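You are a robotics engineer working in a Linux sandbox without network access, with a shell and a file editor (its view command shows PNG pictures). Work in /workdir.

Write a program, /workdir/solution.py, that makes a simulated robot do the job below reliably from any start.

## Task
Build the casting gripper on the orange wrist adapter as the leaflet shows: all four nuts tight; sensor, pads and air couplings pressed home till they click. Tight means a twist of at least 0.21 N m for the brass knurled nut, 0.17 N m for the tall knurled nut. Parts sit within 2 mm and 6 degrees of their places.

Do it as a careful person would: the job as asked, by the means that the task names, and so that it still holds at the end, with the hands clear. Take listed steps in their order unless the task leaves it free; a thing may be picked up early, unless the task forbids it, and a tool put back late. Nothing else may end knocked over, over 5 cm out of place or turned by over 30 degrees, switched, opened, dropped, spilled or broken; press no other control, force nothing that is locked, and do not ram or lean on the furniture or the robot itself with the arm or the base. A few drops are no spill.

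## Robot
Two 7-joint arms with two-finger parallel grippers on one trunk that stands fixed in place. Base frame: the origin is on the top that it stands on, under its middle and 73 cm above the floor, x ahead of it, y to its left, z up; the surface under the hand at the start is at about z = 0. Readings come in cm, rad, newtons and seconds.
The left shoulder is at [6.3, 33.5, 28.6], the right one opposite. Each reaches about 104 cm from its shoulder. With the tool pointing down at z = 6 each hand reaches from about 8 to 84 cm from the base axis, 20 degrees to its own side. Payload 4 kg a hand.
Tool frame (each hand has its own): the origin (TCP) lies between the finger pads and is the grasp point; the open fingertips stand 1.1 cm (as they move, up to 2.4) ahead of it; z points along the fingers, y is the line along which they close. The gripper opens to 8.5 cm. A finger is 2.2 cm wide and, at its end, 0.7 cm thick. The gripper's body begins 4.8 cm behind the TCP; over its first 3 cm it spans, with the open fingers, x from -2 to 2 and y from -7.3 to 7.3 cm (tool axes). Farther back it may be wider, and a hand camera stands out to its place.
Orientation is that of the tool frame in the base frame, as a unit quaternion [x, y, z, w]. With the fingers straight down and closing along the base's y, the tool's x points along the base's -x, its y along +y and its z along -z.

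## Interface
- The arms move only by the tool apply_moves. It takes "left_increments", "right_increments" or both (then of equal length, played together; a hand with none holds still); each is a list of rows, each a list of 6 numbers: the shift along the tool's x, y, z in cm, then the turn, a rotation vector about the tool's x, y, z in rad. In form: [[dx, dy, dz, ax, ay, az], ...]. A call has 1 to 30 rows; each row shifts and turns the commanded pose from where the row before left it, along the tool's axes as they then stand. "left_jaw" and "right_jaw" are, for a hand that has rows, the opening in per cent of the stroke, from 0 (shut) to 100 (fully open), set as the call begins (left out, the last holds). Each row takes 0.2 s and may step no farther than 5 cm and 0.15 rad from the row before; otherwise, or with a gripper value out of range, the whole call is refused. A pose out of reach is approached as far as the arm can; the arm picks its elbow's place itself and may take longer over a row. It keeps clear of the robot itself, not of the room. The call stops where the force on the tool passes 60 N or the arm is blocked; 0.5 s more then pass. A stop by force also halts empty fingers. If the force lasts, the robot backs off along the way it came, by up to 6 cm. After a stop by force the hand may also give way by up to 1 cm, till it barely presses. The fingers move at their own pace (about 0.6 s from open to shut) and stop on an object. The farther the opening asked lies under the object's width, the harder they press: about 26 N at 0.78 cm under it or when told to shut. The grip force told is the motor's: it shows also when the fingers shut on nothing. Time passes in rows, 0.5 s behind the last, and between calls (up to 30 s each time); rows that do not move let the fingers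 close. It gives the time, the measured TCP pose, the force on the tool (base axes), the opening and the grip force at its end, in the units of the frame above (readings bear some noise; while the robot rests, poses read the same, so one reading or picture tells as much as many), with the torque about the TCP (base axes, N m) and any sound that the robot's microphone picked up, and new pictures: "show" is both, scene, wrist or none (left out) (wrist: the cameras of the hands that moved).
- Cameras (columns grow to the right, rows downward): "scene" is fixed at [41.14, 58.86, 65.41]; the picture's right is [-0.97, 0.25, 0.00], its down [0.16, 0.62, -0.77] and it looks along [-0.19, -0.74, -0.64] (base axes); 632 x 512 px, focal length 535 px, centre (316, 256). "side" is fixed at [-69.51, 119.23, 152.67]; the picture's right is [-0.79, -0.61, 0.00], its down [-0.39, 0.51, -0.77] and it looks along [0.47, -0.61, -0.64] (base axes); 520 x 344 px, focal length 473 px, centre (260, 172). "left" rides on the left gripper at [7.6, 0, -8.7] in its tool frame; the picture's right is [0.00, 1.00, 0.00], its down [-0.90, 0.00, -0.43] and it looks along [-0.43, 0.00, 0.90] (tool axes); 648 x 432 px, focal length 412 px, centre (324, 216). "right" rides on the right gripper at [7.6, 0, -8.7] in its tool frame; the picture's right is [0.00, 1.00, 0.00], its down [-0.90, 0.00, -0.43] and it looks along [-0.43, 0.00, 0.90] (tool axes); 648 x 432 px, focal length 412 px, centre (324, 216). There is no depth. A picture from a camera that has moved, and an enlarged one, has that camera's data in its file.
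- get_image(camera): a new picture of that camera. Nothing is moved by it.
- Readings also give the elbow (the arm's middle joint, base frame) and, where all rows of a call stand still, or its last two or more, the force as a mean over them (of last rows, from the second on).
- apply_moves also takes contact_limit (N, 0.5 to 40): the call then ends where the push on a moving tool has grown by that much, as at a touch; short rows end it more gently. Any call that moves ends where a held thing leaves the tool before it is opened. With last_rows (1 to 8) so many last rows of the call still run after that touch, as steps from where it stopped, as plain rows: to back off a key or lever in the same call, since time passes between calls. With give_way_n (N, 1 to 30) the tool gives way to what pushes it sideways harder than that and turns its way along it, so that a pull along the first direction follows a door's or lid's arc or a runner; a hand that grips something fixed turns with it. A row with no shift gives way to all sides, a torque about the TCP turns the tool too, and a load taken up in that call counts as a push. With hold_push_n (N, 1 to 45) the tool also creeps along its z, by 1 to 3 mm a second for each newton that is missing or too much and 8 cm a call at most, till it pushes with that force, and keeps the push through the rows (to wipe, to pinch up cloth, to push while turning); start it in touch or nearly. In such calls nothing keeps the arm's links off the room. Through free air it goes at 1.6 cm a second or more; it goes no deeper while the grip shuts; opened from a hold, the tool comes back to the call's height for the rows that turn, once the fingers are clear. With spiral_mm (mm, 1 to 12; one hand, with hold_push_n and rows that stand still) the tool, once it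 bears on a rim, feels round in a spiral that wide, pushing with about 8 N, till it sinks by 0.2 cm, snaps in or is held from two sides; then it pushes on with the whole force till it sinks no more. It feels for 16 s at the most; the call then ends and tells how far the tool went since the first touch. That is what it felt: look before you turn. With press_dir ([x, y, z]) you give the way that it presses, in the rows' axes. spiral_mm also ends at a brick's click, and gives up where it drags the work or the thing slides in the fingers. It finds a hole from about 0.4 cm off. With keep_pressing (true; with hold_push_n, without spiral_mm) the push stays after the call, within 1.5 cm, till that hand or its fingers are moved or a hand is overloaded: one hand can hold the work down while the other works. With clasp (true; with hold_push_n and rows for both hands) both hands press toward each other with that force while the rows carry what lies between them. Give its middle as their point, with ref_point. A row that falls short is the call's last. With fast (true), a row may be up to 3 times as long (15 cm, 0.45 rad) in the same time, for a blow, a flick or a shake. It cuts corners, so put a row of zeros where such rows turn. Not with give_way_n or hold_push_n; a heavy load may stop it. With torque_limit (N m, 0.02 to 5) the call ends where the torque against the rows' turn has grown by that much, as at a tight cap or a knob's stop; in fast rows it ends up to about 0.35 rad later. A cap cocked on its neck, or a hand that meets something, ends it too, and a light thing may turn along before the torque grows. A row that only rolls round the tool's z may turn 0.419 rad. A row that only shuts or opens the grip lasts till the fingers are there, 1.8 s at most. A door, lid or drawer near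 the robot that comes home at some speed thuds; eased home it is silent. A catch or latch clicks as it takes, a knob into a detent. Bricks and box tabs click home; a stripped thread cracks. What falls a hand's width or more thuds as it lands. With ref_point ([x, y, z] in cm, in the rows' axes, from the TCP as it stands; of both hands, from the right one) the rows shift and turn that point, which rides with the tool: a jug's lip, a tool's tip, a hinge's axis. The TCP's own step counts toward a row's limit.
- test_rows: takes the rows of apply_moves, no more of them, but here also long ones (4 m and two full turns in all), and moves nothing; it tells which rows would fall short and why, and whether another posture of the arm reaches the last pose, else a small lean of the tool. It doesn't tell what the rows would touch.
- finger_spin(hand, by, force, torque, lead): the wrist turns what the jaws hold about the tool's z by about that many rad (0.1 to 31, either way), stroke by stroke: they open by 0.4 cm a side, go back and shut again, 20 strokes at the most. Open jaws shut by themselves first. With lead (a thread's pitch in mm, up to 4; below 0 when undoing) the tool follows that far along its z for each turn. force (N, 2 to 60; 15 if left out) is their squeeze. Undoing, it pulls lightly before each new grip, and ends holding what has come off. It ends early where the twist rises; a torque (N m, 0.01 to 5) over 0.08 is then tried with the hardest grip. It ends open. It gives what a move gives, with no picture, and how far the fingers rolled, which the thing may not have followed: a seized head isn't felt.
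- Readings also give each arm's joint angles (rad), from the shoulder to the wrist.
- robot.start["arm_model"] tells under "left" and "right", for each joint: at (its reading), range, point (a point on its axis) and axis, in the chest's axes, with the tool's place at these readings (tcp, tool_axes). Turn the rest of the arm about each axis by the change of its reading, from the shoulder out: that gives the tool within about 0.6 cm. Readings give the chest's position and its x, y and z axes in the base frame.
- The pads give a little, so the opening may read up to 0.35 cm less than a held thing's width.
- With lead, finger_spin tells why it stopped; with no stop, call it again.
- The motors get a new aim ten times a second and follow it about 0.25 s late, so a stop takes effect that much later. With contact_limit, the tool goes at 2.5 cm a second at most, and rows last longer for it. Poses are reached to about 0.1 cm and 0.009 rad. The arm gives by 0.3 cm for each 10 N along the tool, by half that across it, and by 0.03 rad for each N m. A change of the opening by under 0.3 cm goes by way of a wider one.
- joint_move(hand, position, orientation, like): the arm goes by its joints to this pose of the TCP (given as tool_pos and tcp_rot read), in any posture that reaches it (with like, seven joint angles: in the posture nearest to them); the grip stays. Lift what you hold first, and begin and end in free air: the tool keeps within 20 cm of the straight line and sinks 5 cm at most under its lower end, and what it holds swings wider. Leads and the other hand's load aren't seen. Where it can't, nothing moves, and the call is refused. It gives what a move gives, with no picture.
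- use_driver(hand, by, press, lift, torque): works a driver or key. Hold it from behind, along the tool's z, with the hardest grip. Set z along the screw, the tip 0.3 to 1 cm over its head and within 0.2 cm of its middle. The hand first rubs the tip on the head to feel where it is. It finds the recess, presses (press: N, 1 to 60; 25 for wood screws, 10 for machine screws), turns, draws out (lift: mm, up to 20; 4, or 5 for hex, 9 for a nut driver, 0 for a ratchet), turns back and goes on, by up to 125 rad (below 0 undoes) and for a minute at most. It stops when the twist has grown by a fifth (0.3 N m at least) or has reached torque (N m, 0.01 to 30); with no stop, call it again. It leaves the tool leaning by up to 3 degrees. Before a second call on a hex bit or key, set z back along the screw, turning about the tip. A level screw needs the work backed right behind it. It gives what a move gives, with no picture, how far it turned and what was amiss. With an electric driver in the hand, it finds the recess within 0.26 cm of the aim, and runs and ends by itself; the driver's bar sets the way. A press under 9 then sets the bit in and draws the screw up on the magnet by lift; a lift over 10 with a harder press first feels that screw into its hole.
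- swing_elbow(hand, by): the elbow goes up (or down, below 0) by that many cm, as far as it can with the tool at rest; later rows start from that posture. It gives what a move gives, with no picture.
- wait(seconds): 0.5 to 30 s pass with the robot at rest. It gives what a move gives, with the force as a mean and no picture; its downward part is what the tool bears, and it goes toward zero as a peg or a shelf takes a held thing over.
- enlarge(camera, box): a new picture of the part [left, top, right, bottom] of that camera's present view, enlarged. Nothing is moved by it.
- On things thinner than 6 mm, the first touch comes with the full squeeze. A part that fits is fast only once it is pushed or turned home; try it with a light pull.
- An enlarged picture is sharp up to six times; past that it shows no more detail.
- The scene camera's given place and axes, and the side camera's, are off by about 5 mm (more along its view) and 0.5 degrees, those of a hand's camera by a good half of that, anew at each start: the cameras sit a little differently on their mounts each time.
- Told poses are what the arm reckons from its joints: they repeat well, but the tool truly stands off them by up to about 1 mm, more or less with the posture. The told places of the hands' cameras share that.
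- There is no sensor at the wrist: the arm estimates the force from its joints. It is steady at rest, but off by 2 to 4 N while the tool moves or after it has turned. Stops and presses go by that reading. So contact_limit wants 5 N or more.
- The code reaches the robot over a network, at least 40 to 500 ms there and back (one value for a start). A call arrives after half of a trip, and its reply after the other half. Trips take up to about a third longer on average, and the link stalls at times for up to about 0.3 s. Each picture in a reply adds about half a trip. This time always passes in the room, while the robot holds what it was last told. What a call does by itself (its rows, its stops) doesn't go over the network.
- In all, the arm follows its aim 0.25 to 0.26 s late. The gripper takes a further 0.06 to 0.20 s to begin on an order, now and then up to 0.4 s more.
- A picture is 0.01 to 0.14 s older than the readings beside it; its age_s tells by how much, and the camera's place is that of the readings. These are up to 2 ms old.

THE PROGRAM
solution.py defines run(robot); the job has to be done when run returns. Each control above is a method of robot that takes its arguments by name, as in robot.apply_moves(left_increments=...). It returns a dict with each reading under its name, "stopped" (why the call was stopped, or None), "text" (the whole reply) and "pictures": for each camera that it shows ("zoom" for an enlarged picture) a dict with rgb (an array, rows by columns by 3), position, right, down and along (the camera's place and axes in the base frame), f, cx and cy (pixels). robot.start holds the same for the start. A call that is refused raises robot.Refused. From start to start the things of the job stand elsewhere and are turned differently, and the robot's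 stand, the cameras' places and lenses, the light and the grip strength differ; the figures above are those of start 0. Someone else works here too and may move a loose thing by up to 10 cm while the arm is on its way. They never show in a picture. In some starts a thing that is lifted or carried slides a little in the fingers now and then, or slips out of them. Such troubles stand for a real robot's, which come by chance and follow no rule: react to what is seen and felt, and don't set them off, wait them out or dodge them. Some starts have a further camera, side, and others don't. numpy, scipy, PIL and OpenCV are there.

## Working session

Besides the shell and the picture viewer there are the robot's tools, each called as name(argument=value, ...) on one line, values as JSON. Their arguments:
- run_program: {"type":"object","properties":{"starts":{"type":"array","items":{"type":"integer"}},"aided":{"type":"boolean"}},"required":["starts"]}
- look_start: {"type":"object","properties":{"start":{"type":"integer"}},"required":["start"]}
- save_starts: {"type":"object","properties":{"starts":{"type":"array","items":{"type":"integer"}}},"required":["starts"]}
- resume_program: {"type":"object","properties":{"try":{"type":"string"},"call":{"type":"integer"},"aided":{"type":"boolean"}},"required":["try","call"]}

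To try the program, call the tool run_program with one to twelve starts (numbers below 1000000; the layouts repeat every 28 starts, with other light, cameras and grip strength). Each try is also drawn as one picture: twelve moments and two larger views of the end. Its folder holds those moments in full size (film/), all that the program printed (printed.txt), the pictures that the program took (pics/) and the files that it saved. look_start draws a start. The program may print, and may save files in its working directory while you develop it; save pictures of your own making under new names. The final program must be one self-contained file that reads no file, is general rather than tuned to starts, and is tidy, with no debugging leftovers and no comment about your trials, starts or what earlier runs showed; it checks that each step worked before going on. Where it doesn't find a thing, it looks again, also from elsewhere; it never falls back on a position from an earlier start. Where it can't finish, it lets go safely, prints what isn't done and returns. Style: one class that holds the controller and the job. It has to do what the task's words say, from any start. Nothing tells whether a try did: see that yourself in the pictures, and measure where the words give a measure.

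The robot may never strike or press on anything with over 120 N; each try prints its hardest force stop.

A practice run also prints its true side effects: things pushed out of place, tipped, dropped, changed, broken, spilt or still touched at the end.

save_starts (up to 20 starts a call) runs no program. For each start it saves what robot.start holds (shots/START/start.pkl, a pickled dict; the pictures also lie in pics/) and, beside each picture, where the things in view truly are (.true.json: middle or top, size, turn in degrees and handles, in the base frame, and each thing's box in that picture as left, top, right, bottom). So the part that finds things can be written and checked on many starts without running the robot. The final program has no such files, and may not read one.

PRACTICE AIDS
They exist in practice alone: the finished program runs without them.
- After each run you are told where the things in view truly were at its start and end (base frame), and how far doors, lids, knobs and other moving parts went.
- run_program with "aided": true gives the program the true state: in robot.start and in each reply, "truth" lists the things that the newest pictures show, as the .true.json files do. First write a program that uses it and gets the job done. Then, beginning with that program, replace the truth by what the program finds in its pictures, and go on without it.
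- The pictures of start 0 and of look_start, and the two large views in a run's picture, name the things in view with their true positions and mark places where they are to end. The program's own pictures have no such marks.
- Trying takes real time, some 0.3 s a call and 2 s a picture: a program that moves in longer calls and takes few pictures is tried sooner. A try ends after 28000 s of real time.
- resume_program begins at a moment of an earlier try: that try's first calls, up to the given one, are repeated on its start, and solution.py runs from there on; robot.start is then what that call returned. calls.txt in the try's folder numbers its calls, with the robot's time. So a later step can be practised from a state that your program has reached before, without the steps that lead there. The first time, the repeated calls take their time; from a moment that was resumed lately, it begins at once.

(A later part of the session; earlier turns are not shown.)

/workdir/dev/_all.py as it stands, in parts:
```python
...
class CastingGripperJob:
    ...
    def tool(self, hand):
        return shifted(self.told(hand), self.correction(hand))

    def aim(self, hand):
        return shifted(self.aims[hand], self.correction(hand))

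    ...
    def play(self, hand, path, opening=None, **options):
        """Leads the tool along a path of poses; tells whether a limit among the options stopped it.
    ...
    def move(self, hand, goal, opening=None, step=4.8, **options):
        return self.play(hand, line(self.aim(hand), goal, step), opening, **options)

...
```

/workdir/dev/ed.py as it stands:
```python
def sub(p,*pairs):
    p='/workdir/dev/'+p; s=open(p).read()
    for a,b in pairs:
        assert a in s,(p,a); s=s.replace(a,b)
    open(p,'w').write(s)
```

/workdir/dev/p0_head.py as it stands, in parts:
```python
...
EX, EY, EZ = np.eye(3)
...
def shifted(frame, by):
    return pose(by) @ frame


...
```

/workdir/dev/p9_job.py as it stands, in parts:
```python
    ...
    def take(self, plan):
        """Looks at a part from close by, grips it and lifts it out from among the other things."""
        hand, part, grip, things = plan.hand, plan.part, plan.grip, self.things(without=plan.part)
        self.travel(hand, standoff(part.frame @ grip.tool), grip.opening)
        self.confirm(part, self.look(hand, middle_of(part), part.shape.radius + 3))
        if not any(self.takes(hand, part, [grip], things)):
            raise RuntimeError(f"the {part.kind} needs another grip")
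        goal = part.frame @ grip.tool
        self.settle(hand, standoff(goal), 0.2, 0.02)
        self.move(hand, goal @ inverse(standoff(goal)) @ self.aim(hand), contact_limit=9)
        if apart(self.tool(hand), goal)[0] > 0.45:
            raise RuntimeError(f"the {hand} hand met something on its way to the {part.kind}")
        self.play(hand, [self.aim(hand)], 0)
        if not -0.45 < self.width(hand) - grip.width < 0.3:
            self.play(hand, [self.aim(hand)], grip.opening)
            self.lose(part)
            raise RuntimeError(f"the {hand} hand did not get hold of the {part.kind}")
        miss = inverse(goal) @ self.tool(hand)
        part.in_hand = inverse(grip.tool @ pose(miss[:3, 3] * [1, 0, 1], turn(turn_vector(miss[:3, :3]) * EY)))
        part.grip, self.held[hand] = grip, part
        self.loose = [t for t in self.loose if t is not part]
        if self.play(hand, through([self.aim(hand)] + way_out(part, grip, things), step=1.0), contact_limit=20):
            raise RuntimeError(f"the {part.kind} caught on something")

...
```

```bash
cd /workdir/dev; python3 - <<'E'
from ed import sub
sub('p9_job.py',
("""            raise RuntimeError(f"the {hand} hand met something on its way to the {part.kind}")
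        self.play(hand, [self.aim(hand)], 0)
""","""            raise RuntimeError(f"the {hand} hand met something on its way to the {part.kind}")
        too_low = goal[2, 3] - self.tool(hand)[2, 3]
        if too_low > 0.08:
            self.move(hand, shifted(self.aim(hand), too_low * EZ))
        self.play(hand, [self.aim(hand)], 0)
"""))
E
cat p0_head.py p1_shapes.py
```

```text
"""Builds the casting gripper on the orange wrist adapter, step by step as the leaflet shows.

Lengths are in cm, angles in rad and forces in N. A pose is a 4 x 4 matrix in the base frame.
"""
import contextlib
import functools
import itertools
from types import SimpleNamespace as Record

import cv2
import numpy as np
from scipy.spatial.distance import cdist
from scipy.spatial.transform import Rotation

HANDS = ("left", "right")
OTHER = dict(zip(HANDS, HANDS[::-1]))
EX, EY, EZ = np.eye(3)


# ---------------------------------------------------------------- poses

def unit(v):
    v = np.asarray(v, float)
    return v / np.maximum(np.linalg.norm(v, axis=-1, keepdims=True), 1e-12)


def turn(vector):
    return Rotation.from_rotvec(np.array(vector, float)).as_matrix()


def turn_vector(matrix):
    return Rotation.from_matrix(matrix).as_rotvec()


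def angle(a, b):
    return np.arccos(np.clip(np.sum(unit(a) * unit(b), axis=-1), -1, 1))


def heading(a):
    return np.array([np.cos(a), np.sin(a), 0.0])


def pose(place=(0, 0, 0), axes=None):
    result = np.eye(4)
    result[:3, 3] = place
    if axes is not None:
        result[:3, :3] = axes
    return result


def shifted(frame, by):
    return pose(by) @ frame


def inverse(frame):
    return pose(-frame[:3, 3] @ frame[:3, :3], frame[:3, :3].T)


def carry(frame, points):
    """Points of a frame, in the frame's parent."""
    return np.asarray(points) @ frame[:3, :3].T + frame[:3, 3]


def local(frame, points):
    """Points of the frame's parent, in the frame."""
    return (np.asarray(points) - frame[:3, 3]) @ frame[:3, :3]


def axes_from(z, x):
    """Axes with this z, and with x as near to the given one as can be."""
    z = unit(z)
    y = np.cross(z, x)
    y = unit(y if np.linalg.norm(y) > 1e-6 else np.cross(z, np.roll(z, 1) + [0.1, 0.2, 0.3]))
    return np.column_stack([np.cross(y, z), y, z])


def line(start, end, step=4.8, swing=0.145):
    """Evenly spaced poses that lead straight from one pose to another."""
    shift, vector = end[:3, 3] - start[:3, 3], turn_vector(start[:3, :3].T @ end[:3, :3])
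    count = int(max(np.linalg.norm(shift) / step, np.linalg.norm(vector) / swing)) + 1
    return [pose(start[:3, 3] + shift * k / count, start[:3, :3] @ turn(vector * k / count))
            for k in range(1, count + 1)]


def through(poses, **pace):
    """Poses that lead from the first of these through all the others."""
    return [step for start, end in zip(poses, poses[1:]) for step in line(start, end, **pace)]


def backed(frame, by):
    return frame @ pose((0, 0, -by))


def apart(a, b):
    """The distance between two poses, and the angle between them."""
    return np.linalg.norm(a[:3, 3] - b[:3, 3]), np.linalg.norm(turn_vector(a[:3, :3].T @ b[:3, :3]))


def rows_along(path):
    steps = [inverse(a) @ b for a, b in zip(path, path[1:])]
    return [[float(v) for v in (*s[:3, 3], *turn_vector(s[:3, :3]))] for s in steps]


# ---------------------------------------------------------------- arms

def read_arm(start, hand):
    """The arm's chain of joints in the base frame, stretched straight up. The wrist is kept bent to one side."""
    told = start["arm_model"][hand]
    chest = pose(start["chest position"], np.array(start["chest axes"]).T)
    arm = Record(points=carry(chest, told["point"]), axes=unit(np.array(told["axis"]) @ chest[:3, :3].T),
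                 tool=chest @ pose(told["tcp"], np.array(told["tool_axes"]).T), limit=np.array(told["range"]))
    tool, points, axes = forward(arm, -np.array([told["at"]]))
    arm.tool, arm.points, arm.axes = tool[0], points[0], axes[0]
    arm.tool[:3, :3] = turn(turn_vector(arm.tool[:3, :3]))
    arm.shoulder = np.append(arm.points[0, :2], arm.points[1, 2])
    arm.lengths = np.diff([*arm.points[1::2, 2], arm.tool[2, 3]])
    arm.limit[5, 0] = 0.12
    return arm


def forward(arm, joints):
    """Tool poses, joint places and joint axes for rows of joint angles."""
    count = len(joints)
    links = np.tile(np.eye(4), (count, 7, 1, 1))
    links[..., :3, :3] = turn((joints[..., None] * arm.axes).reshape(-1, 3)).reshape(count, 7, 3, 3)
    links[..., :3, 3] = arm.points - np.einsum("njab,jb->nja", links[..., :3, :3], arm.points)
    for j in range(1, 7):
        links[:, j] = links[:, j - 1] @ links[:, j]
    points = np.einsum("njab,jb->nja", links[..., :3, :3], arm.points) + links[..., :3, 3]
    return links[:, 6] @ arm.tool, points, np.einsum("njab,jb->nja", links[..., :3, :3], arm.axes)


def approach(arm, joints, goals, rounds):
    """Moves the joints toward the goals by least change, as the arm does; also tells what is left."""
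    for _ in range(rounds):
        tools, points, axes = forward(arm, joints)
        miss = np.hstack([(goals[:, :3, 3] - tools[:, :3, 3]) / 100,
                          turn_vector(goals[:, :3, :3] @ tools[:, :3, :3].transpose(0, 2, 1))])
        rates = np.concatenate([np.cross(axes, tools[:, None, :3, 3] - points) / 100, axes], axis=2)
        gain = np.linalg.solve(rates.transpose(0, 2, 1) @ rates + 1e-6 * np.eye(6), miss[..., None])
        joints = joints + np.clip((rates @ gain)[..., 0], -0.5, 0.5)
    return joints, np.linalg.norm(miss, axis=1)


def joint_room(arm, joints):
    """How far the joints stay from their ends; the elbow's angle, which the pose alone decides, needs less room."""
    return (np.minimum(joints - arm.limit[:, 0], arm.limit[:, 1] - joints) * [1, 1, 1, 3, 1, 1, 1]).min(axis=-1)


def postures(arm, goals):
    """Elbow-up joint angles for each goal, and how far they stay from the joints' ends (below 0: no posture)."""
    goals = np.asarray(goals)
    upper, fore, hand = arm.lengths
    wrist = goals[:, :3, 3] - hand * goals[:, :3, 2] - arm.shoulder
    reach = np.linalg.norm(wrist, axis=1)
    bend = np.arccos(np.clip((reach ** 2 - upper ** 2 - fore ** 2) / (2 * upper * fore), -0.95, 0.98))
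    joints = np.zeros((len(goals), 7))
    joints[:, 0] = np.arctan2(wrist[:, 1], wrist[:, 0]) * np.sign(arm.axes[0, 2])
    joints[:, 1] = angle(wrist, EZ) - np.arctan2(fore * np.sin(bend), upper + fore * np.cos(bend))
    joints[:, 3] = bend
    left = arm.tool[:3, :3] @ forward(arm, joints)[0][:, :3, :3].transpose(0, 2, 1) @ goals[:, :3, :3] @ arm.tool[:3, :3].T
    joints[:, 4] = np.arctan2(left[:, 1, 2], left[:, 0, 2]) * np.sign(arm.axes[4, 2])
    joints[:, 5] = np.arccos(np.clip(left[:, 2, 2], -1, 1))
    joints[:, 6] = np.arctan2(left[:, 2, 1], -left[:, 2, 0]) * np.sign(arm.axes[6, 2])
    joints, miss = approach(arm, joints, goals, 4)
    room = np.min([joint_room(arm, joints), joints[:, 3] - 0.35, 2.3 - np.abs(joints[:, 4]), joints[:, 5] - 0.2], axis=0)
    return joints, np.where(miss < 2e-3, room, -1.0)


def follow(arm, joints, path):
    """The joint angles that the arm passes along a path of poses, from these on, and what it misses each pose by."""
    passed = [(np.array([joints]), np.zeros(1))]
    for goal in path:
        passed.append(approach(arm, passed[-1][0], goal[None], 3))
    return [np.concatenate(column) for column in zip(*passed)]


def sag(arm, joints):
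    """How much lower the elbow is than it could be with the same pose of the tool."""
    shoulder, elbow, wrist = forward(arm, np.atleast_2d(joints))[1][:, 1::2].transpose(1, 0, 2)
    axis = unit(wrist - shoulder)
    spoke = np.cross(axis, np.cross(elbow - shoulder, axis))
    return np.linalg.norm(spoke, axis=1) * np.linalg.norm(axis[:, :2], axis=1) - spoke[:, 2]


def sweep(arm, start, end):
    """The poses that the tool passes while all joints turn evenly, a row apart."""
    shares = np.linspace(0, 1, 25)
    tools = forward(arm, start + shares[:, None] * (end - start))[0]
    turns = np.linalg.norm(turn_vector(tools[1:, :3, :3] @ tools[:-1, :3, :3].transpose(0, 2, 1)), axis=1)
    rows = np.append(0, np.cumsum(np.maximum(np.linalg.norm(np.diff(tools[:, :3, 3], axis=0), axis=1) / 4.6, turns / 0.14)))
    shares = np.interp(np.linspace(0, rows[-1], int(rows[-1]) + 2)[1:], rows, shares)
    return list(forward(arm, start + shares[:, None] * (end - start))[0])


# ---------------------------------------------------------------- shapes

def block(x, y, z, colour):
    return Record(low=np.array([x[0], y[0], z[0]], float), high=np.array([x[1], y[1], z[1]], float),
                  profile=None, colour=colour)


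def turned(profile, colour, x=0.0, y=0.0):
    """A round solid about z, from (radius, height) pairs going up; the colour None makes it a hole."""
    profile = np.array(profile, float)
    profile[:, 1] += np.arange(len(profile)) * 1e-6
    radius = profile[:, 0].max()
    return Record(low=np.array([x - radius, y - radius, profile[0, 1]]), profile=profile, colour=colour,
                  high=np.array([x + radius, y + radius, profile[-1, 1]]), at=np.array([x, y, 0.0]))


def rod(radius, bottom, top, colour, x=0.0, y=0.0, bevel=(0, 0)):
    lower = [(radius - bevel[0], bottom)] * bool(bevel[0]) + [(radius, bottom + bevel[0])]
    upper = [(radius, top - bevel[1])] + [(radius - bevel[1], top)] * bool(bevel[1])
    return turned(lower + upper, colour, x, y)


def face_gaps(solid, points):
    x, y, z = points[..., 0], points[..., 1], points[..., 2]
    height = np.maximum(solid.low[2] - z, z - solid.high[2])
    if solid.profile is not None:
        return height, np.hypot(x - solid.at[0], y - solid.at[1]) - np.interp(z, solid.profile[:, 1], solid.profile[:, 0])
    return height, np.maximum(solid.low[0] - x, x - solid.high[0]), np.maximum(solid.low[1] - y, y - solid.high[1])


def solid_gap(solid, points):
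    """About how far points lie outside a solid; below 0 inside."""
    return functools.reduce(np.maximum, face_gaps(solid, points))


def solid_distance(solid, points):
    gaps = np.array(face_gaps(solid, points))
    return np.linalg.norm(np.maximum(gaps, 0), axis=0) + np.minimum(gaps.max(axis=0), 0)


def shape_gap(shape, points):
    gap = np.min([solid_gap(solid, points) for solid in shape.solids], axis=0)
    for hole in shape.holes:
        gap = np.maximum(gap, -solid_gap(hole, points))
    return gap


def solid_edges(solid, spacing):
    """Points along a solid's edges, with the edges' directions and the length that each point stands for."""
    if solid.profile is not None:
        for radius, z in solid.profile:
            count = max(12, int(2 * np.pi * radius / spacing))
            a = (np.arange(count) + 0.5) * 2 * np.pi / count
            yield (solid.at + np.column_stack([radius * np.cos(a), radius * np.sin(a), np.full(count, z)]),
                   np.column_stack([-np.sin(a), np.cos(a), np.zeros(count)]), 2 * np.pi * radius / count)
        return
    size = solid.high - solid.low
    for axis, a, b in itertools.product(range(3), (0, 1), (0, 1)):
        count = max(2, int(size[axis] / (spacing * max(1, size[axis] / 8))))
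        share = np.roll(np.column_stack([(np.arange(count) + 0.5) / count, np.full(count, a), np.full(count, b)]), axis, 1)
        yield solid.low + share * size, np.tile(np.eye(3)[axis], (count, 1)), size[axis] / count


def make_shape(*pieces, spacing=0.22):
    """A thing made of solids and holes, with the edges that can show on it."""
    shape = Record(solids=[p for p in pieces if p.colour], holes=[p for p in pieces if not p.colour], spacing=spacing)
    shape.low = np.min([s.low for s in shape.solids], axis=0)
    shape.high = np.max([s.high for s in shape.solids], axis=0)
    shape.middle, shape.radius = (shape.low + shape.high) / 2, np.linalg.norm(shape.high - shape.low) / 2
    for solid in shape.solids:
        solid.rim = np.vstack([run[0] for run in solid_edges(solid, min(spacing, 0.5))])
    runs = [run for piece in pieces for run in solid_edges(piece, spacing)]
    points, ways = np.vstack([r[0] for r in runs]), np.vstack([r[1] for r in runs])
    lengths = np.concatenate([np.full(len(r[0]), r[2]) for r in runs])
    side = unit(np.cross(ways, [0.31, 0.17, 0.93]))
    a = np.arange(24)[:, None, None] * np.pi / 12
    around = points + 0.012 * (np.cos(a) * side + np.sin(a) * np.cross(ways, side))
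    inside = shape_gap(shape, around) < 0
    colours = np.array([s.colour for s in shape.solids])[np.argmin([solid_gap(s, around) for s in shape.solids], axis=0)]
    mixed = [len(set(c[i])) > 1 for c, i in zip(colours.T, inside.T)]
    filled = inside.sum(axis=0)
    real = (filled > 0) & (filled < 24) & ((np.abs(filled - 12) > 1) | mixed)
    first = np.sort(np.unique(points[real].round(2), axis=0, return_index=True)[1])
    shape.points, shape.ways, shape.lengths = points[real][first], ways[real][first], lengths[real][first]
    return shape


def thing(shape, frame, kind=None):
    return Record(shape=shape, frame=frame, kind=kind)


def middle_of(item):
    return carry(item.frame, item.shape.middle)


def tilt_of(item):
    return angle(item.frame[:3, 2], EZ)


def is_level(item):
    return abs(item.frame[2, 2]) > 1 - 1e-9


def outline_edges(shape, eye):
    """The lines where the round faces of a shape turn away from the eye."""
    points, ways, lengths = [np.zeros((0, 3))], [np.zeros((0, 3))], [np.zeros(0)]
    for solid in shape.solids:
        if solid.profile is None:
            continue
        x, y, z = eye - solid.at
        for (r0, z0), (r1, z1) in zip(solid.profile, solid.profile[1:]):
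            lean = (r0 + (r1 - r0) / (z1 - z0) * (z - z0)) / max(np.hypot(x, y), 1e-6)
            if z1 - z0 < 0.15 or abs(lean) >= 1:
                continue
            count = int((z1 - z0) / shape.spacing) + 1
            for sign in (-1, 1):
                out = heading(np.arctan2(y, x) + sign * np.arccos(lean))
                start, run = solid.at + r0 * out + z0 * EZ, (r1 - r0) * out + (z1 - z0) * EZ
                points.append(start + np.outer((np.arange(count) + 0.5) / count, run))
                ways.append(np.tile(unit(run), (count, 1)))
                lengths.append(np.full(count, np.linalg.norm(run) / count))
    points, ways, lengths = np.vstack(points), np.vstack(ways), np.concatenate(lengths)
    keep = np.abs(shape_gap(shape, points)) < 0.01
    return points[keep], ways[keep], lengths[keep]


def hidden(shape, points, eye):
    """Which points the shape hides from the eye, all in the shape's frame."""
    result = np.zeros(len(points), bool)
    rays = unit(eye - points)
    scale = 1 / np.where(np.abs(rays) < 1e-9, 1e-9, rays)
    for solid in shape.solids:
        a, b = (solid.low + 0.008 - points) * scale, (solid.high - 0.008 - points) * scale
        near, far = np.maximum(np.minimum(a, b).max(axis=1), 0.015), np.maximum(a, b).min(axis=1)
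        hit = np.flatnonzero((far > near) & ~result)
        if len(hit):
            along = near[hit, None] + (far - near)[hit, None] * np.linspace(0.1, 0.98, 10) ** 2
            probes = points[hit, None] + along[..., None] * rays[hit, None]
            inside = solid_gap(solid, probes) < -0.004
            for hole in shape.holes:
                inside &= solid_gap(hole, probes) > 0.004
            result[hit] = inside.any(axis=1)
    return result


def shown_edges(shape, frame, eye, screens=()):
    """Edge points of a placed shape that the eye sees past the shape itself and past the screens."""
    own_eye = local(frame, eye)
    points, ways, lengths = (np.concatenate(pair) for pair in
                             zip((shape.points, shape.ways, shape.lengths), outline_edges(shape, own_eye)))
    keep = ~hidden(shape, points, own_eye)
    points, ways, lengths = carry(frame, points[keep]), ways[keep] @ frame[:3, :3].T, lengths[keep]
    for screen in screens:
        keep = ~hidden(screen.shape, local(screen.frame, points), local(screen.frame, eye))
        points, ways, lengths = points[keep], ways[keep], lengths[keep]
    return points, ways, lengths
```

```bash
cd /workdir/dev; cat p3_vision.py p4_space.py
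```

```text
# ---------------------------------------------------------------- pictures

OPPONENT = np.array([[0.333, 0.333, 0.333], [0.7, -0.7, 0.0], [0.4, 0.4, -0.8]], np.float32)


def true_camera(told, error):
    return shifted(told @ error.mount, error.offset) if error else told


def faintness(power):
    """How faint an edge may be and still stand out from the grain."""
    return max(0.009, 2.5 * float(np.sqrt(np.median(power))))


def edge_layer(rgb, scale):
    """A picture with fewer pixels: its tones and its edges, as strength and doubled direction."""
    rgb = cv2.resize(rgb.astype(np.float32), None, fx=1 / scale, fy=1 / scale, interpolation=cv2.INTER_AREA)
    tones = np.log(cv2.GaussianBlur(rgb, (0, 0), 0.8) + 25) @ OPPONENT.T
    gx, gy = (cv2.Sobel(tones, cv2.CV_32F, *order, scale=1 / 8) for order in ((1, 0), (0, 1)))
    edges = cv2.GaussianBlur(np.dstack([(gx * gx - gy * gy).sum(axis=2), 2 * (gx * gy).sum(axis=2)]), (0, 0), 0.6)
    power = np.linalg.norm(edges, axis=2)
    return Record(scale=scale, tones=tones, edges=edges, power=power, faint=faintness(power))


def layer_for(view, pixels):
    """The coarsest layer whose pixels span no more than so many of the view's."""
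    return view.layers[int(np.clip(np.log2(pixels), 0, len(view.layers) - 1))]


def make_view(picture, hand=None, error=None):
    told = pose(picture["position"], np.column_stack([picture[k] for k in ("right", "down", "along")]))
    told[:3, :3] = turn(turn_vector(told[:3, :3]))
    view = Record(rgb=picture["rgb"], told=told, camera=true_camera(told, error), hand=hand, screens=[], f=picture["f"],
                  doubt=0.0, centre=np.array([picture["cx"], picture["cy"]]) - 0.5, size=np.array(picture["rgb"].shape[1::-1]))
    view.layers = [edge_layer(view.rgb, scale) for scale in (1, 2, 4)]
    view.tones = view.layers[0].tones
    return view


def project(view, points):
    seen = local(view.camera, points)
    depth = np.maximum(seen[..., 2], 0.5)
    return seen[..., :2] / depth[..., None] * view.f + view.centre, depth


def in_picture(view, pixels, border=2):
    return np.all((pixels > border) & (pixels < view.size - 1 - border), axis=-1)


def sight(view, pixels):
    pixels = np.asarray(pixels, float)
    rays = np.concatenate([(pixels - view.centre) / view.f, np.ones(pixels.shape[:-1] + (1,))], axis=-1)
    return unit(rays @ view.camera[:3, :3].T)


def on_level(view, pixels, z):
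    """Where the lines of sight through pixels meet the level z."""
    rays, eye = sight(view, pixels), view.camera[:3, 3]
    return eye + rays * ((z - eye[2]) / np.minimum(rays[..., 2:], -1e-3))


def sample(image, pixels):
    grid = pixels.astype(np.float32).reshape(len(pixels), -1, 2)
    values = cv2.remap(image, grid, None, cv2.INTER_LINEAR)
    return values.reshape(pixels.shape[:-1] + image.shape[2:])


def drawn_edges(view, shape, frame, screens=()):
    """The shape's edges as the view shows them: points, pixels, normals in the picture, lengths in cm, depths."""
    points, ways, lengths = shown_edges(shape, frame, view.camera[:3, 3], [*view.screens, *screens])
    pixels, depth = project(view, points)
    run = (project(view, points + 0.01 * ways)[0] - pixels) * (100 * depth / view.f)[:, None]
    keep = in_picture(view, pixels) & (np.linalg.norm(run, axis=1) > 0.15)
    return Record(points=points[keep], pixels=pixels[keep], normals=unit(run[keep])[:, ::-1] * [1, -1],
                  lengths=(lengths * np.minimum(np.linalg.norm(run, axis=1), 1))[keep], depth=depth[keep])


def doubled(normals):
    return np.stack([normals[..., 0] ** 2 - normals[..., 1] ** 2, 2 * normals[..., 0] * normals[..., 1]], axis=-1)


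def nearest_edges(view, drawn, reach):
    """For each drawn point, how many pixels off the best edge within reach lies, and how clear it is (0 to 1)."""
    span = max(2.0, reach * view.f / np.median(drawn.depth))
    layer = layer_for(view, span / 2.5)
    span /= layer.scale
    steps = np.arange(-int(span) - 1, int(span) + 2)
    probes = (drawn.pixels[:, None] + 0.5) / layer.scale - 0.5 + steps[:, None] * drawn.normals[:, None]
    along = 1.5 * drawn.normals[:, None, ::-1] * [1, -1]
    field = sum(sample(layer.edges, probes + k * along) for k in (-1, 0, 1)) / 3
    power = np.sqrt(np.maximum(np.sum(field * doubled(drawn.normals)[:, None], axis=2), 0))
    before, peak, after = power[:, :-2], power[:, 1:-1], power[:, 2:]
    clear = peak ** 2 / (peak ** 2 + layer.faint ** 2) * ((peak >= before) & (peak > after))
    best = np.argmax(clear * peak ** 0.3 * np.exp(-(steps[1:-1] / span) ** 2), axis=1)
    before, peak, after, clear = (a[np.arange(len(best)), best] for a in (before, peak, after, clear))
    between = np.clip((after - before) / np.maximum(2 * (2 * peak - before - after), 1e-9), -0.5, 0.5)
    return (steps[1:-1][best] + between) * layer.scale, np.maximum(1.25 * clear - 0.25, 0)


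def edge_terms(view, shape, frame, reach, screens=()):
    """How far (cm) the picture's edges lie from the shape's, along which directions, and how much each counts."""
    drawn, reach = drawn_edges(view, shape, frame, screens), max(reach, view.doubt)
    if len(drawn.points) < 4:
        return None
    offsets, clear = nearest_edges(view, drawn, reach)
    slant = np.sum(drawn.normals * (drawn.pixels - view.centre), axis=1) / view.f
    drawn.across = np.column_stack([drawn.normals, -slant]) @ view.camera[:3, :3].T
    drawn.miss = offsets * drawn.depth / view.f
    drawn.scale = np.maximum(reach / 2, 0.8 * drawn.depth / view.f)
    drawn.match = clear / (1 + (drawn.miss / drawn.scale) ** 2) ** 2
    drawn.weight = drawn.match * drawn.lengths / drawn.scale ** 2
    return drawn


def moved(frame, change, about):
    return pose(about + change[:3], turn(change[3:])) @ shifted(frame, -about)


def best_motion(items, views, reaches, slack, screens=(), axes=np.eye(3)):
    """The motion that lays the items' edges on those in the views; slack is how far it may shift and turn, along axes."""
    basis = np.kron(np.eye(2), axes)
    hold = basis @ np.diag(1 / np.square(slack)) @ basis.T
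    total, motion = np.zeros(6), np.eye(4)
    for reach in reaches:
        now = [thing(item.shape, motion @ item.frame) for item in items]
        middle, normal, pull = middle_of(now[0]), hold.copy(), -hold @ total
        for view, item in itertools.product(views, now):
            terms = edge_terms(view, item.shape, item.frame, reach, [*screens, *(t for t in now if t is not item)])
            if terms:
                rates = np.hstack([terms.across, np.cross(terms.points - middle, terms.across)])
                normal += rates.T @ (rates * terms.weight[:, None])
                pull += rates.T @ (terms.miss * terms.weight)
        change = np.linalg.solve(normal, pull)
        motion, total = moved(motion, change, middle), total + change
    return motion


def fit(shape, frame, views, reaches, slack, screens=(), axes=np.eye(3)):
    return best_motion([thing(shape, frame)], views, reaches, slack, screens, axes) @ frame


def agreement(shape, frame, views, reach=0.06, screens=()):
    """The length of the shape's edges that the views bear out, and the length that they should show."""
    terms = list(filter(None, (edge_terms(view, shape, frame, reach, screens) for view in views)))
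    return sum(t.match @ t.lengths for t in terms), sum(t.lengths.sum() for t in terms) + 1e-6


def calibrate(shape, first_guess, views, errors, reaches):
    """Fits a level shape together with each hand's errors: its camera's mount, and the offset of its told places.

    Each view may also be a little off on its own, as the arm's true pose varies with its posture.
    """
    slack = [5, 5, 0.2] + ([0.25] * 3 + [0.007] * 3 + [0.1] * 3) * len(HANDS) + ([0.05] * 3 + [0.002] * 3) * len(views)
    hold, state, frame = np.diag(1 / np.square(slack)), np.zeros(len(slack)), first_guess
    of_hands, of_views = np.arange(3, 21).reshape(-1, 9), np.arange(21, len(slack)).reshape(-1, 6)
    for reach in reaches:
        normal, pull = hold.copy(), -hold @ state
        for view, own in zip(views, of_views):
            terms = edge_terms(view, shape, frame, reach)
            if terms:
                rates, across = np.zeros((len(terms.miss), len(state))), terms.across @ view.camera[:3, :3]
                rates[:, :3] = np.column_stack([terms.across[:, :2], np.cross(terms.points - frame[:3, 3], terms.across)[:, 2]])
                rates[:, own] = -np.hstack([across, np.cross(local(view.camera, terms.points), across)])
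                rates[:, of_hands[HANDS.index(view.hand)]] = np.hstack([rates[:, own], -terms.across])
                normal += rates.T @ (rates * terms.weight[:, None])
                pull += rates.T @ (terms.miss * terms.weight)
        state += np.linalg.solve(normal, pull)
        frame = moved(first_guess, np.array([*state[:2], 0, 0, 0, state[2]]), first_guess[:3, 3])
        for hand, values in zip(HANDS, state[of_hands]):
            errors[hand].mount, errors[hand].offset = pose(values[:3], turn(values[3:6])), values[6:]
        for view, values in zip(views, state[of_views]):
            view.camera = true_camera(view.told, errors[view.hand]) @ pose(values[:3], turn(values[3:]))
    return frame


# ---------------------------------------------------------------- free space

CAMERA = pose((7.63, 0, -8.68), axes_from((-0.43, 0, 0.903), EY))
WIDE_OPEN = 8.5
FAR = 6.0
SELF_GAP = 1.5
MOST_SAG = 5.0
MOST_TWIST = 1.4


def tool_by_camera(camera, tool, error):
    """The tool's pose from its camera's told pose, which is the steadier reading.

    Learns on the way how the two readings differ: by a bias in the base frame, and by the camera's place on the hand.
    """
    error.pairs.append((np.hstack([np.eye(3), tool[:3, :3]]), (camera @ inverse(CAMERA) - tool)[:3, 3]))
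    rates, differences = (np.concatenate(column) for column in zip(*error.pairs))
    error.bias, place = np.linalg.solve(rates.T @ rates + np.diag([0.02] * 3 + [0.25] * 3), rates.T @ differences).reshape(2, 3)
    return shifted(camera @ inverse(shifted(CAMERA, place)), error.offset)


def fingertip(opening):
    """How far the fingertips stand ahead of the TCP."""
    return np.sqrt(5.7 ** 2 - (opening / 2 - 0.6) ** 2) - 3.3


def balls(start, end, radius, count):
    """A row of balls: (x, y, z, radius) for each."""
    return np.column_stack([np.linspace(start, end, count), np.full(count, radius)])


@functools.lru_cache(maxsize=None)
def hand_balls(opening):
    """Balls that fill the hand, in the tool frame; all but the fingers' have a margin added."""
    y, z = opening / 2, fingertip(opening)
    knuckle = np.array([0, 6.1 - 0.05 * (4.25 - y) ** 2, -8.3 + 0.42 * (4.25 - y)])
    finger = np.vstack([*(balls((x, y + 0.35, z - 0.35), (x, y + 0.35, z - 3.4), 0.36, 6) for x in (-0.76, 0, 0.76)),
                        balls((0, y + 0.8, z - 1.35), (0, y + 0.8, z - 3.3), 0.78, 4),
                        *(balls((x, y + 2.1, z - 4.6), knuckle + x * EX, 1.1, 4) for x in (-0.5, 0.5)),
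                        *(balls((x, y + 0.7, z - 4.6), (x, 1.4, -8), 1.0, 4) for x in (-1.1, 1.1))])
    return np.vstack([finger, finger * [1, -1, 1, 1], balls((0, -1.6, -7.3), (0, 1.6, -7.3), 2.7, 3),
                      balls((0, 0, -11.5), (0, 0, -27), 5.0, 5), balls((8.1, -0.6, -9.5), (8.1, 0.6, -9.5), 2.6, 2),
                      balls((-4.3, 0, -9.2), (-4.3, 0, -11.2), 2.7, 2), balls((6.3, -3.2, -15.7), (6.3, 3.2, -15.7), 2.9, 3)])


@functools.lru_cache(maxsize=None)
def finger_screen(opening):
    """The fingers as they block the hand camera's view, in the tool frame."""
    y, z = opening / 2, fingertip(opening)
    return make_shape(*(block((-x, x), sorted((side * (y + near), side * (y + far))), (z - back, z - front), "hand")
                        for side in (1, -1) for x, near, far, back, front in
                        ((1.2, -0.05, 0.8, 4, -0.1), (1.0, 0.5, 1.75, 4, 0.5), (2.1, -0.4, 4.2, 9, 3.4))), spacing=4)


def placed(frames, group):
    """The balls of a group for each of the frames that carry it."""
    frames = np.asarray(frames)
    centres = group[..., :3] @ frames[:, :3, :3].transpose(0, 2, 1) + frames[:, None, :3, 3]
    return np.dstack([centres, np.broadcast_to(group[..., 3], centres.shape[:2])])


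def hands_at(tools, openings):
    return placed(tools, np.array([hand_balls(round(max(o, 0), 1)) for o in np.broadcast_to(openings, len(tools))]))


def part_balls(shape):
    points = shape.points[::len(shape.points) // 70 + 1]
    return np.column_stack([points, np.zeros(len(points))])


def link_balls(arm, joints):
    """Balls along the upper arm and the forearm, six each, for rows of joint angles."""
    shoulder, elbow, wrist = forward(arm, joints)[1][:, 1::2].transpose(1, 0, 2)
    centres = np.concatenate([np.linspace(shoulder, elbow, 7)[1:], np.linspace(elbow, wrist, 7)[1:]]).transpose(1, 0, 2)
    radii = [5.5, 5.5, 5.5, 5.5, 6.0, 6.8, 6.0, 5.0, 5.0, 5.0, 5.3, 5.8]
    return np.dstack([centres, np.broadcast_to(radii, centres.shape[:2])])


def column_balls(arm):
    """The part of an arm that stays where it is."""
    return np.vstack([balls(arm.shoulder * [1, 1, 0], arm.shoulder - 9 * EZ, 5.2, 7), [[*arm.shoulder, 7.0]]])


MAST = np.vstack([balls((0, 0, 1), (0, 0, 5), 5.2, 3), balls((0, 0, 10), (-12, 0, 70), 2.4, 25),
                  *(balls((-10, y, 9.4), (6, y, 9.4), 1.9, 9) for y in (-1.4, 1.4))])


def lowest(groups):
    return (groups[..., 2] - groups[..., 3]).min(axis=-1)


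def gap_to_balls(groups, others):
    """For each group of balls, how far it stays from the others."""
    distances = cdist(groups[..., :3].reshape(-1, 3), others[:, :3]) - others[:, 3]
    return (distances.min(axis=1).reshape(groups.shape[:2]) - groups[..., 3]).min(axis=1)


def gap_to_things(groups, things):
    """For each group of balls, how far it stays from the things; FAR at the most."""
    centres, radii = groups[..., :3].reshape(-1, 3), groups[..., 3].ravel()
    gaps = np.full(len(centres), FAR)
    low, high = (centres - radii[:, None]).min(axis=0) - FAR, (centres + radii[:, None]).max(axis=0) + FAR
    for thing in things:
        middle = carry(thing.frame, thing.shape.middle)
        if np.linalg.norm(middle - np.clip(middle, low, high)) > thing.shape.radius:
            continue
        points = local(thing.frame, centres)
        near = np.flatnonzero(np.maximum(thing.shape.low - points, points - thing.shape.high).max(axis=1) - radii < gaps)
        for solid in thing.shape.solids:
            gaps[near] = np.minimum(gaps[near], solid_distance(solid, points[near]) - radii[near])
    return gaps.reshape(groups.shape[:2]).min(axis=1)


def gap_to_place(place, things, radius=0.0):
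    return gap_to_things(np.array([[[*place, radius]]]), things)[0]


def tightness(gaps):
    """What it costs, in seconds, to take a pose in free air with so little room around it."""
    return 8 * np.maximum(2.5 - gaps, 0)


def viewpoint(target, azimuth, elevation, distance):
    """The tool pose whose camera sees the target clear of the fingers, looking toward azimuth and down by elevation."""
    along = heading(azimuth) * np.cos(elevation) - EZ * np.sin(elevation)
    eye = pose(target - distance * along, axes_from(along, heading(azimuth + np.pi / 2)) @ turn(-0.175 * EX))
    return eye @ inverse(CAMERA)


def raised(frame, level):
    return shifted(frame, max(0.0, level - frame[2, 3]) * EZ)
```

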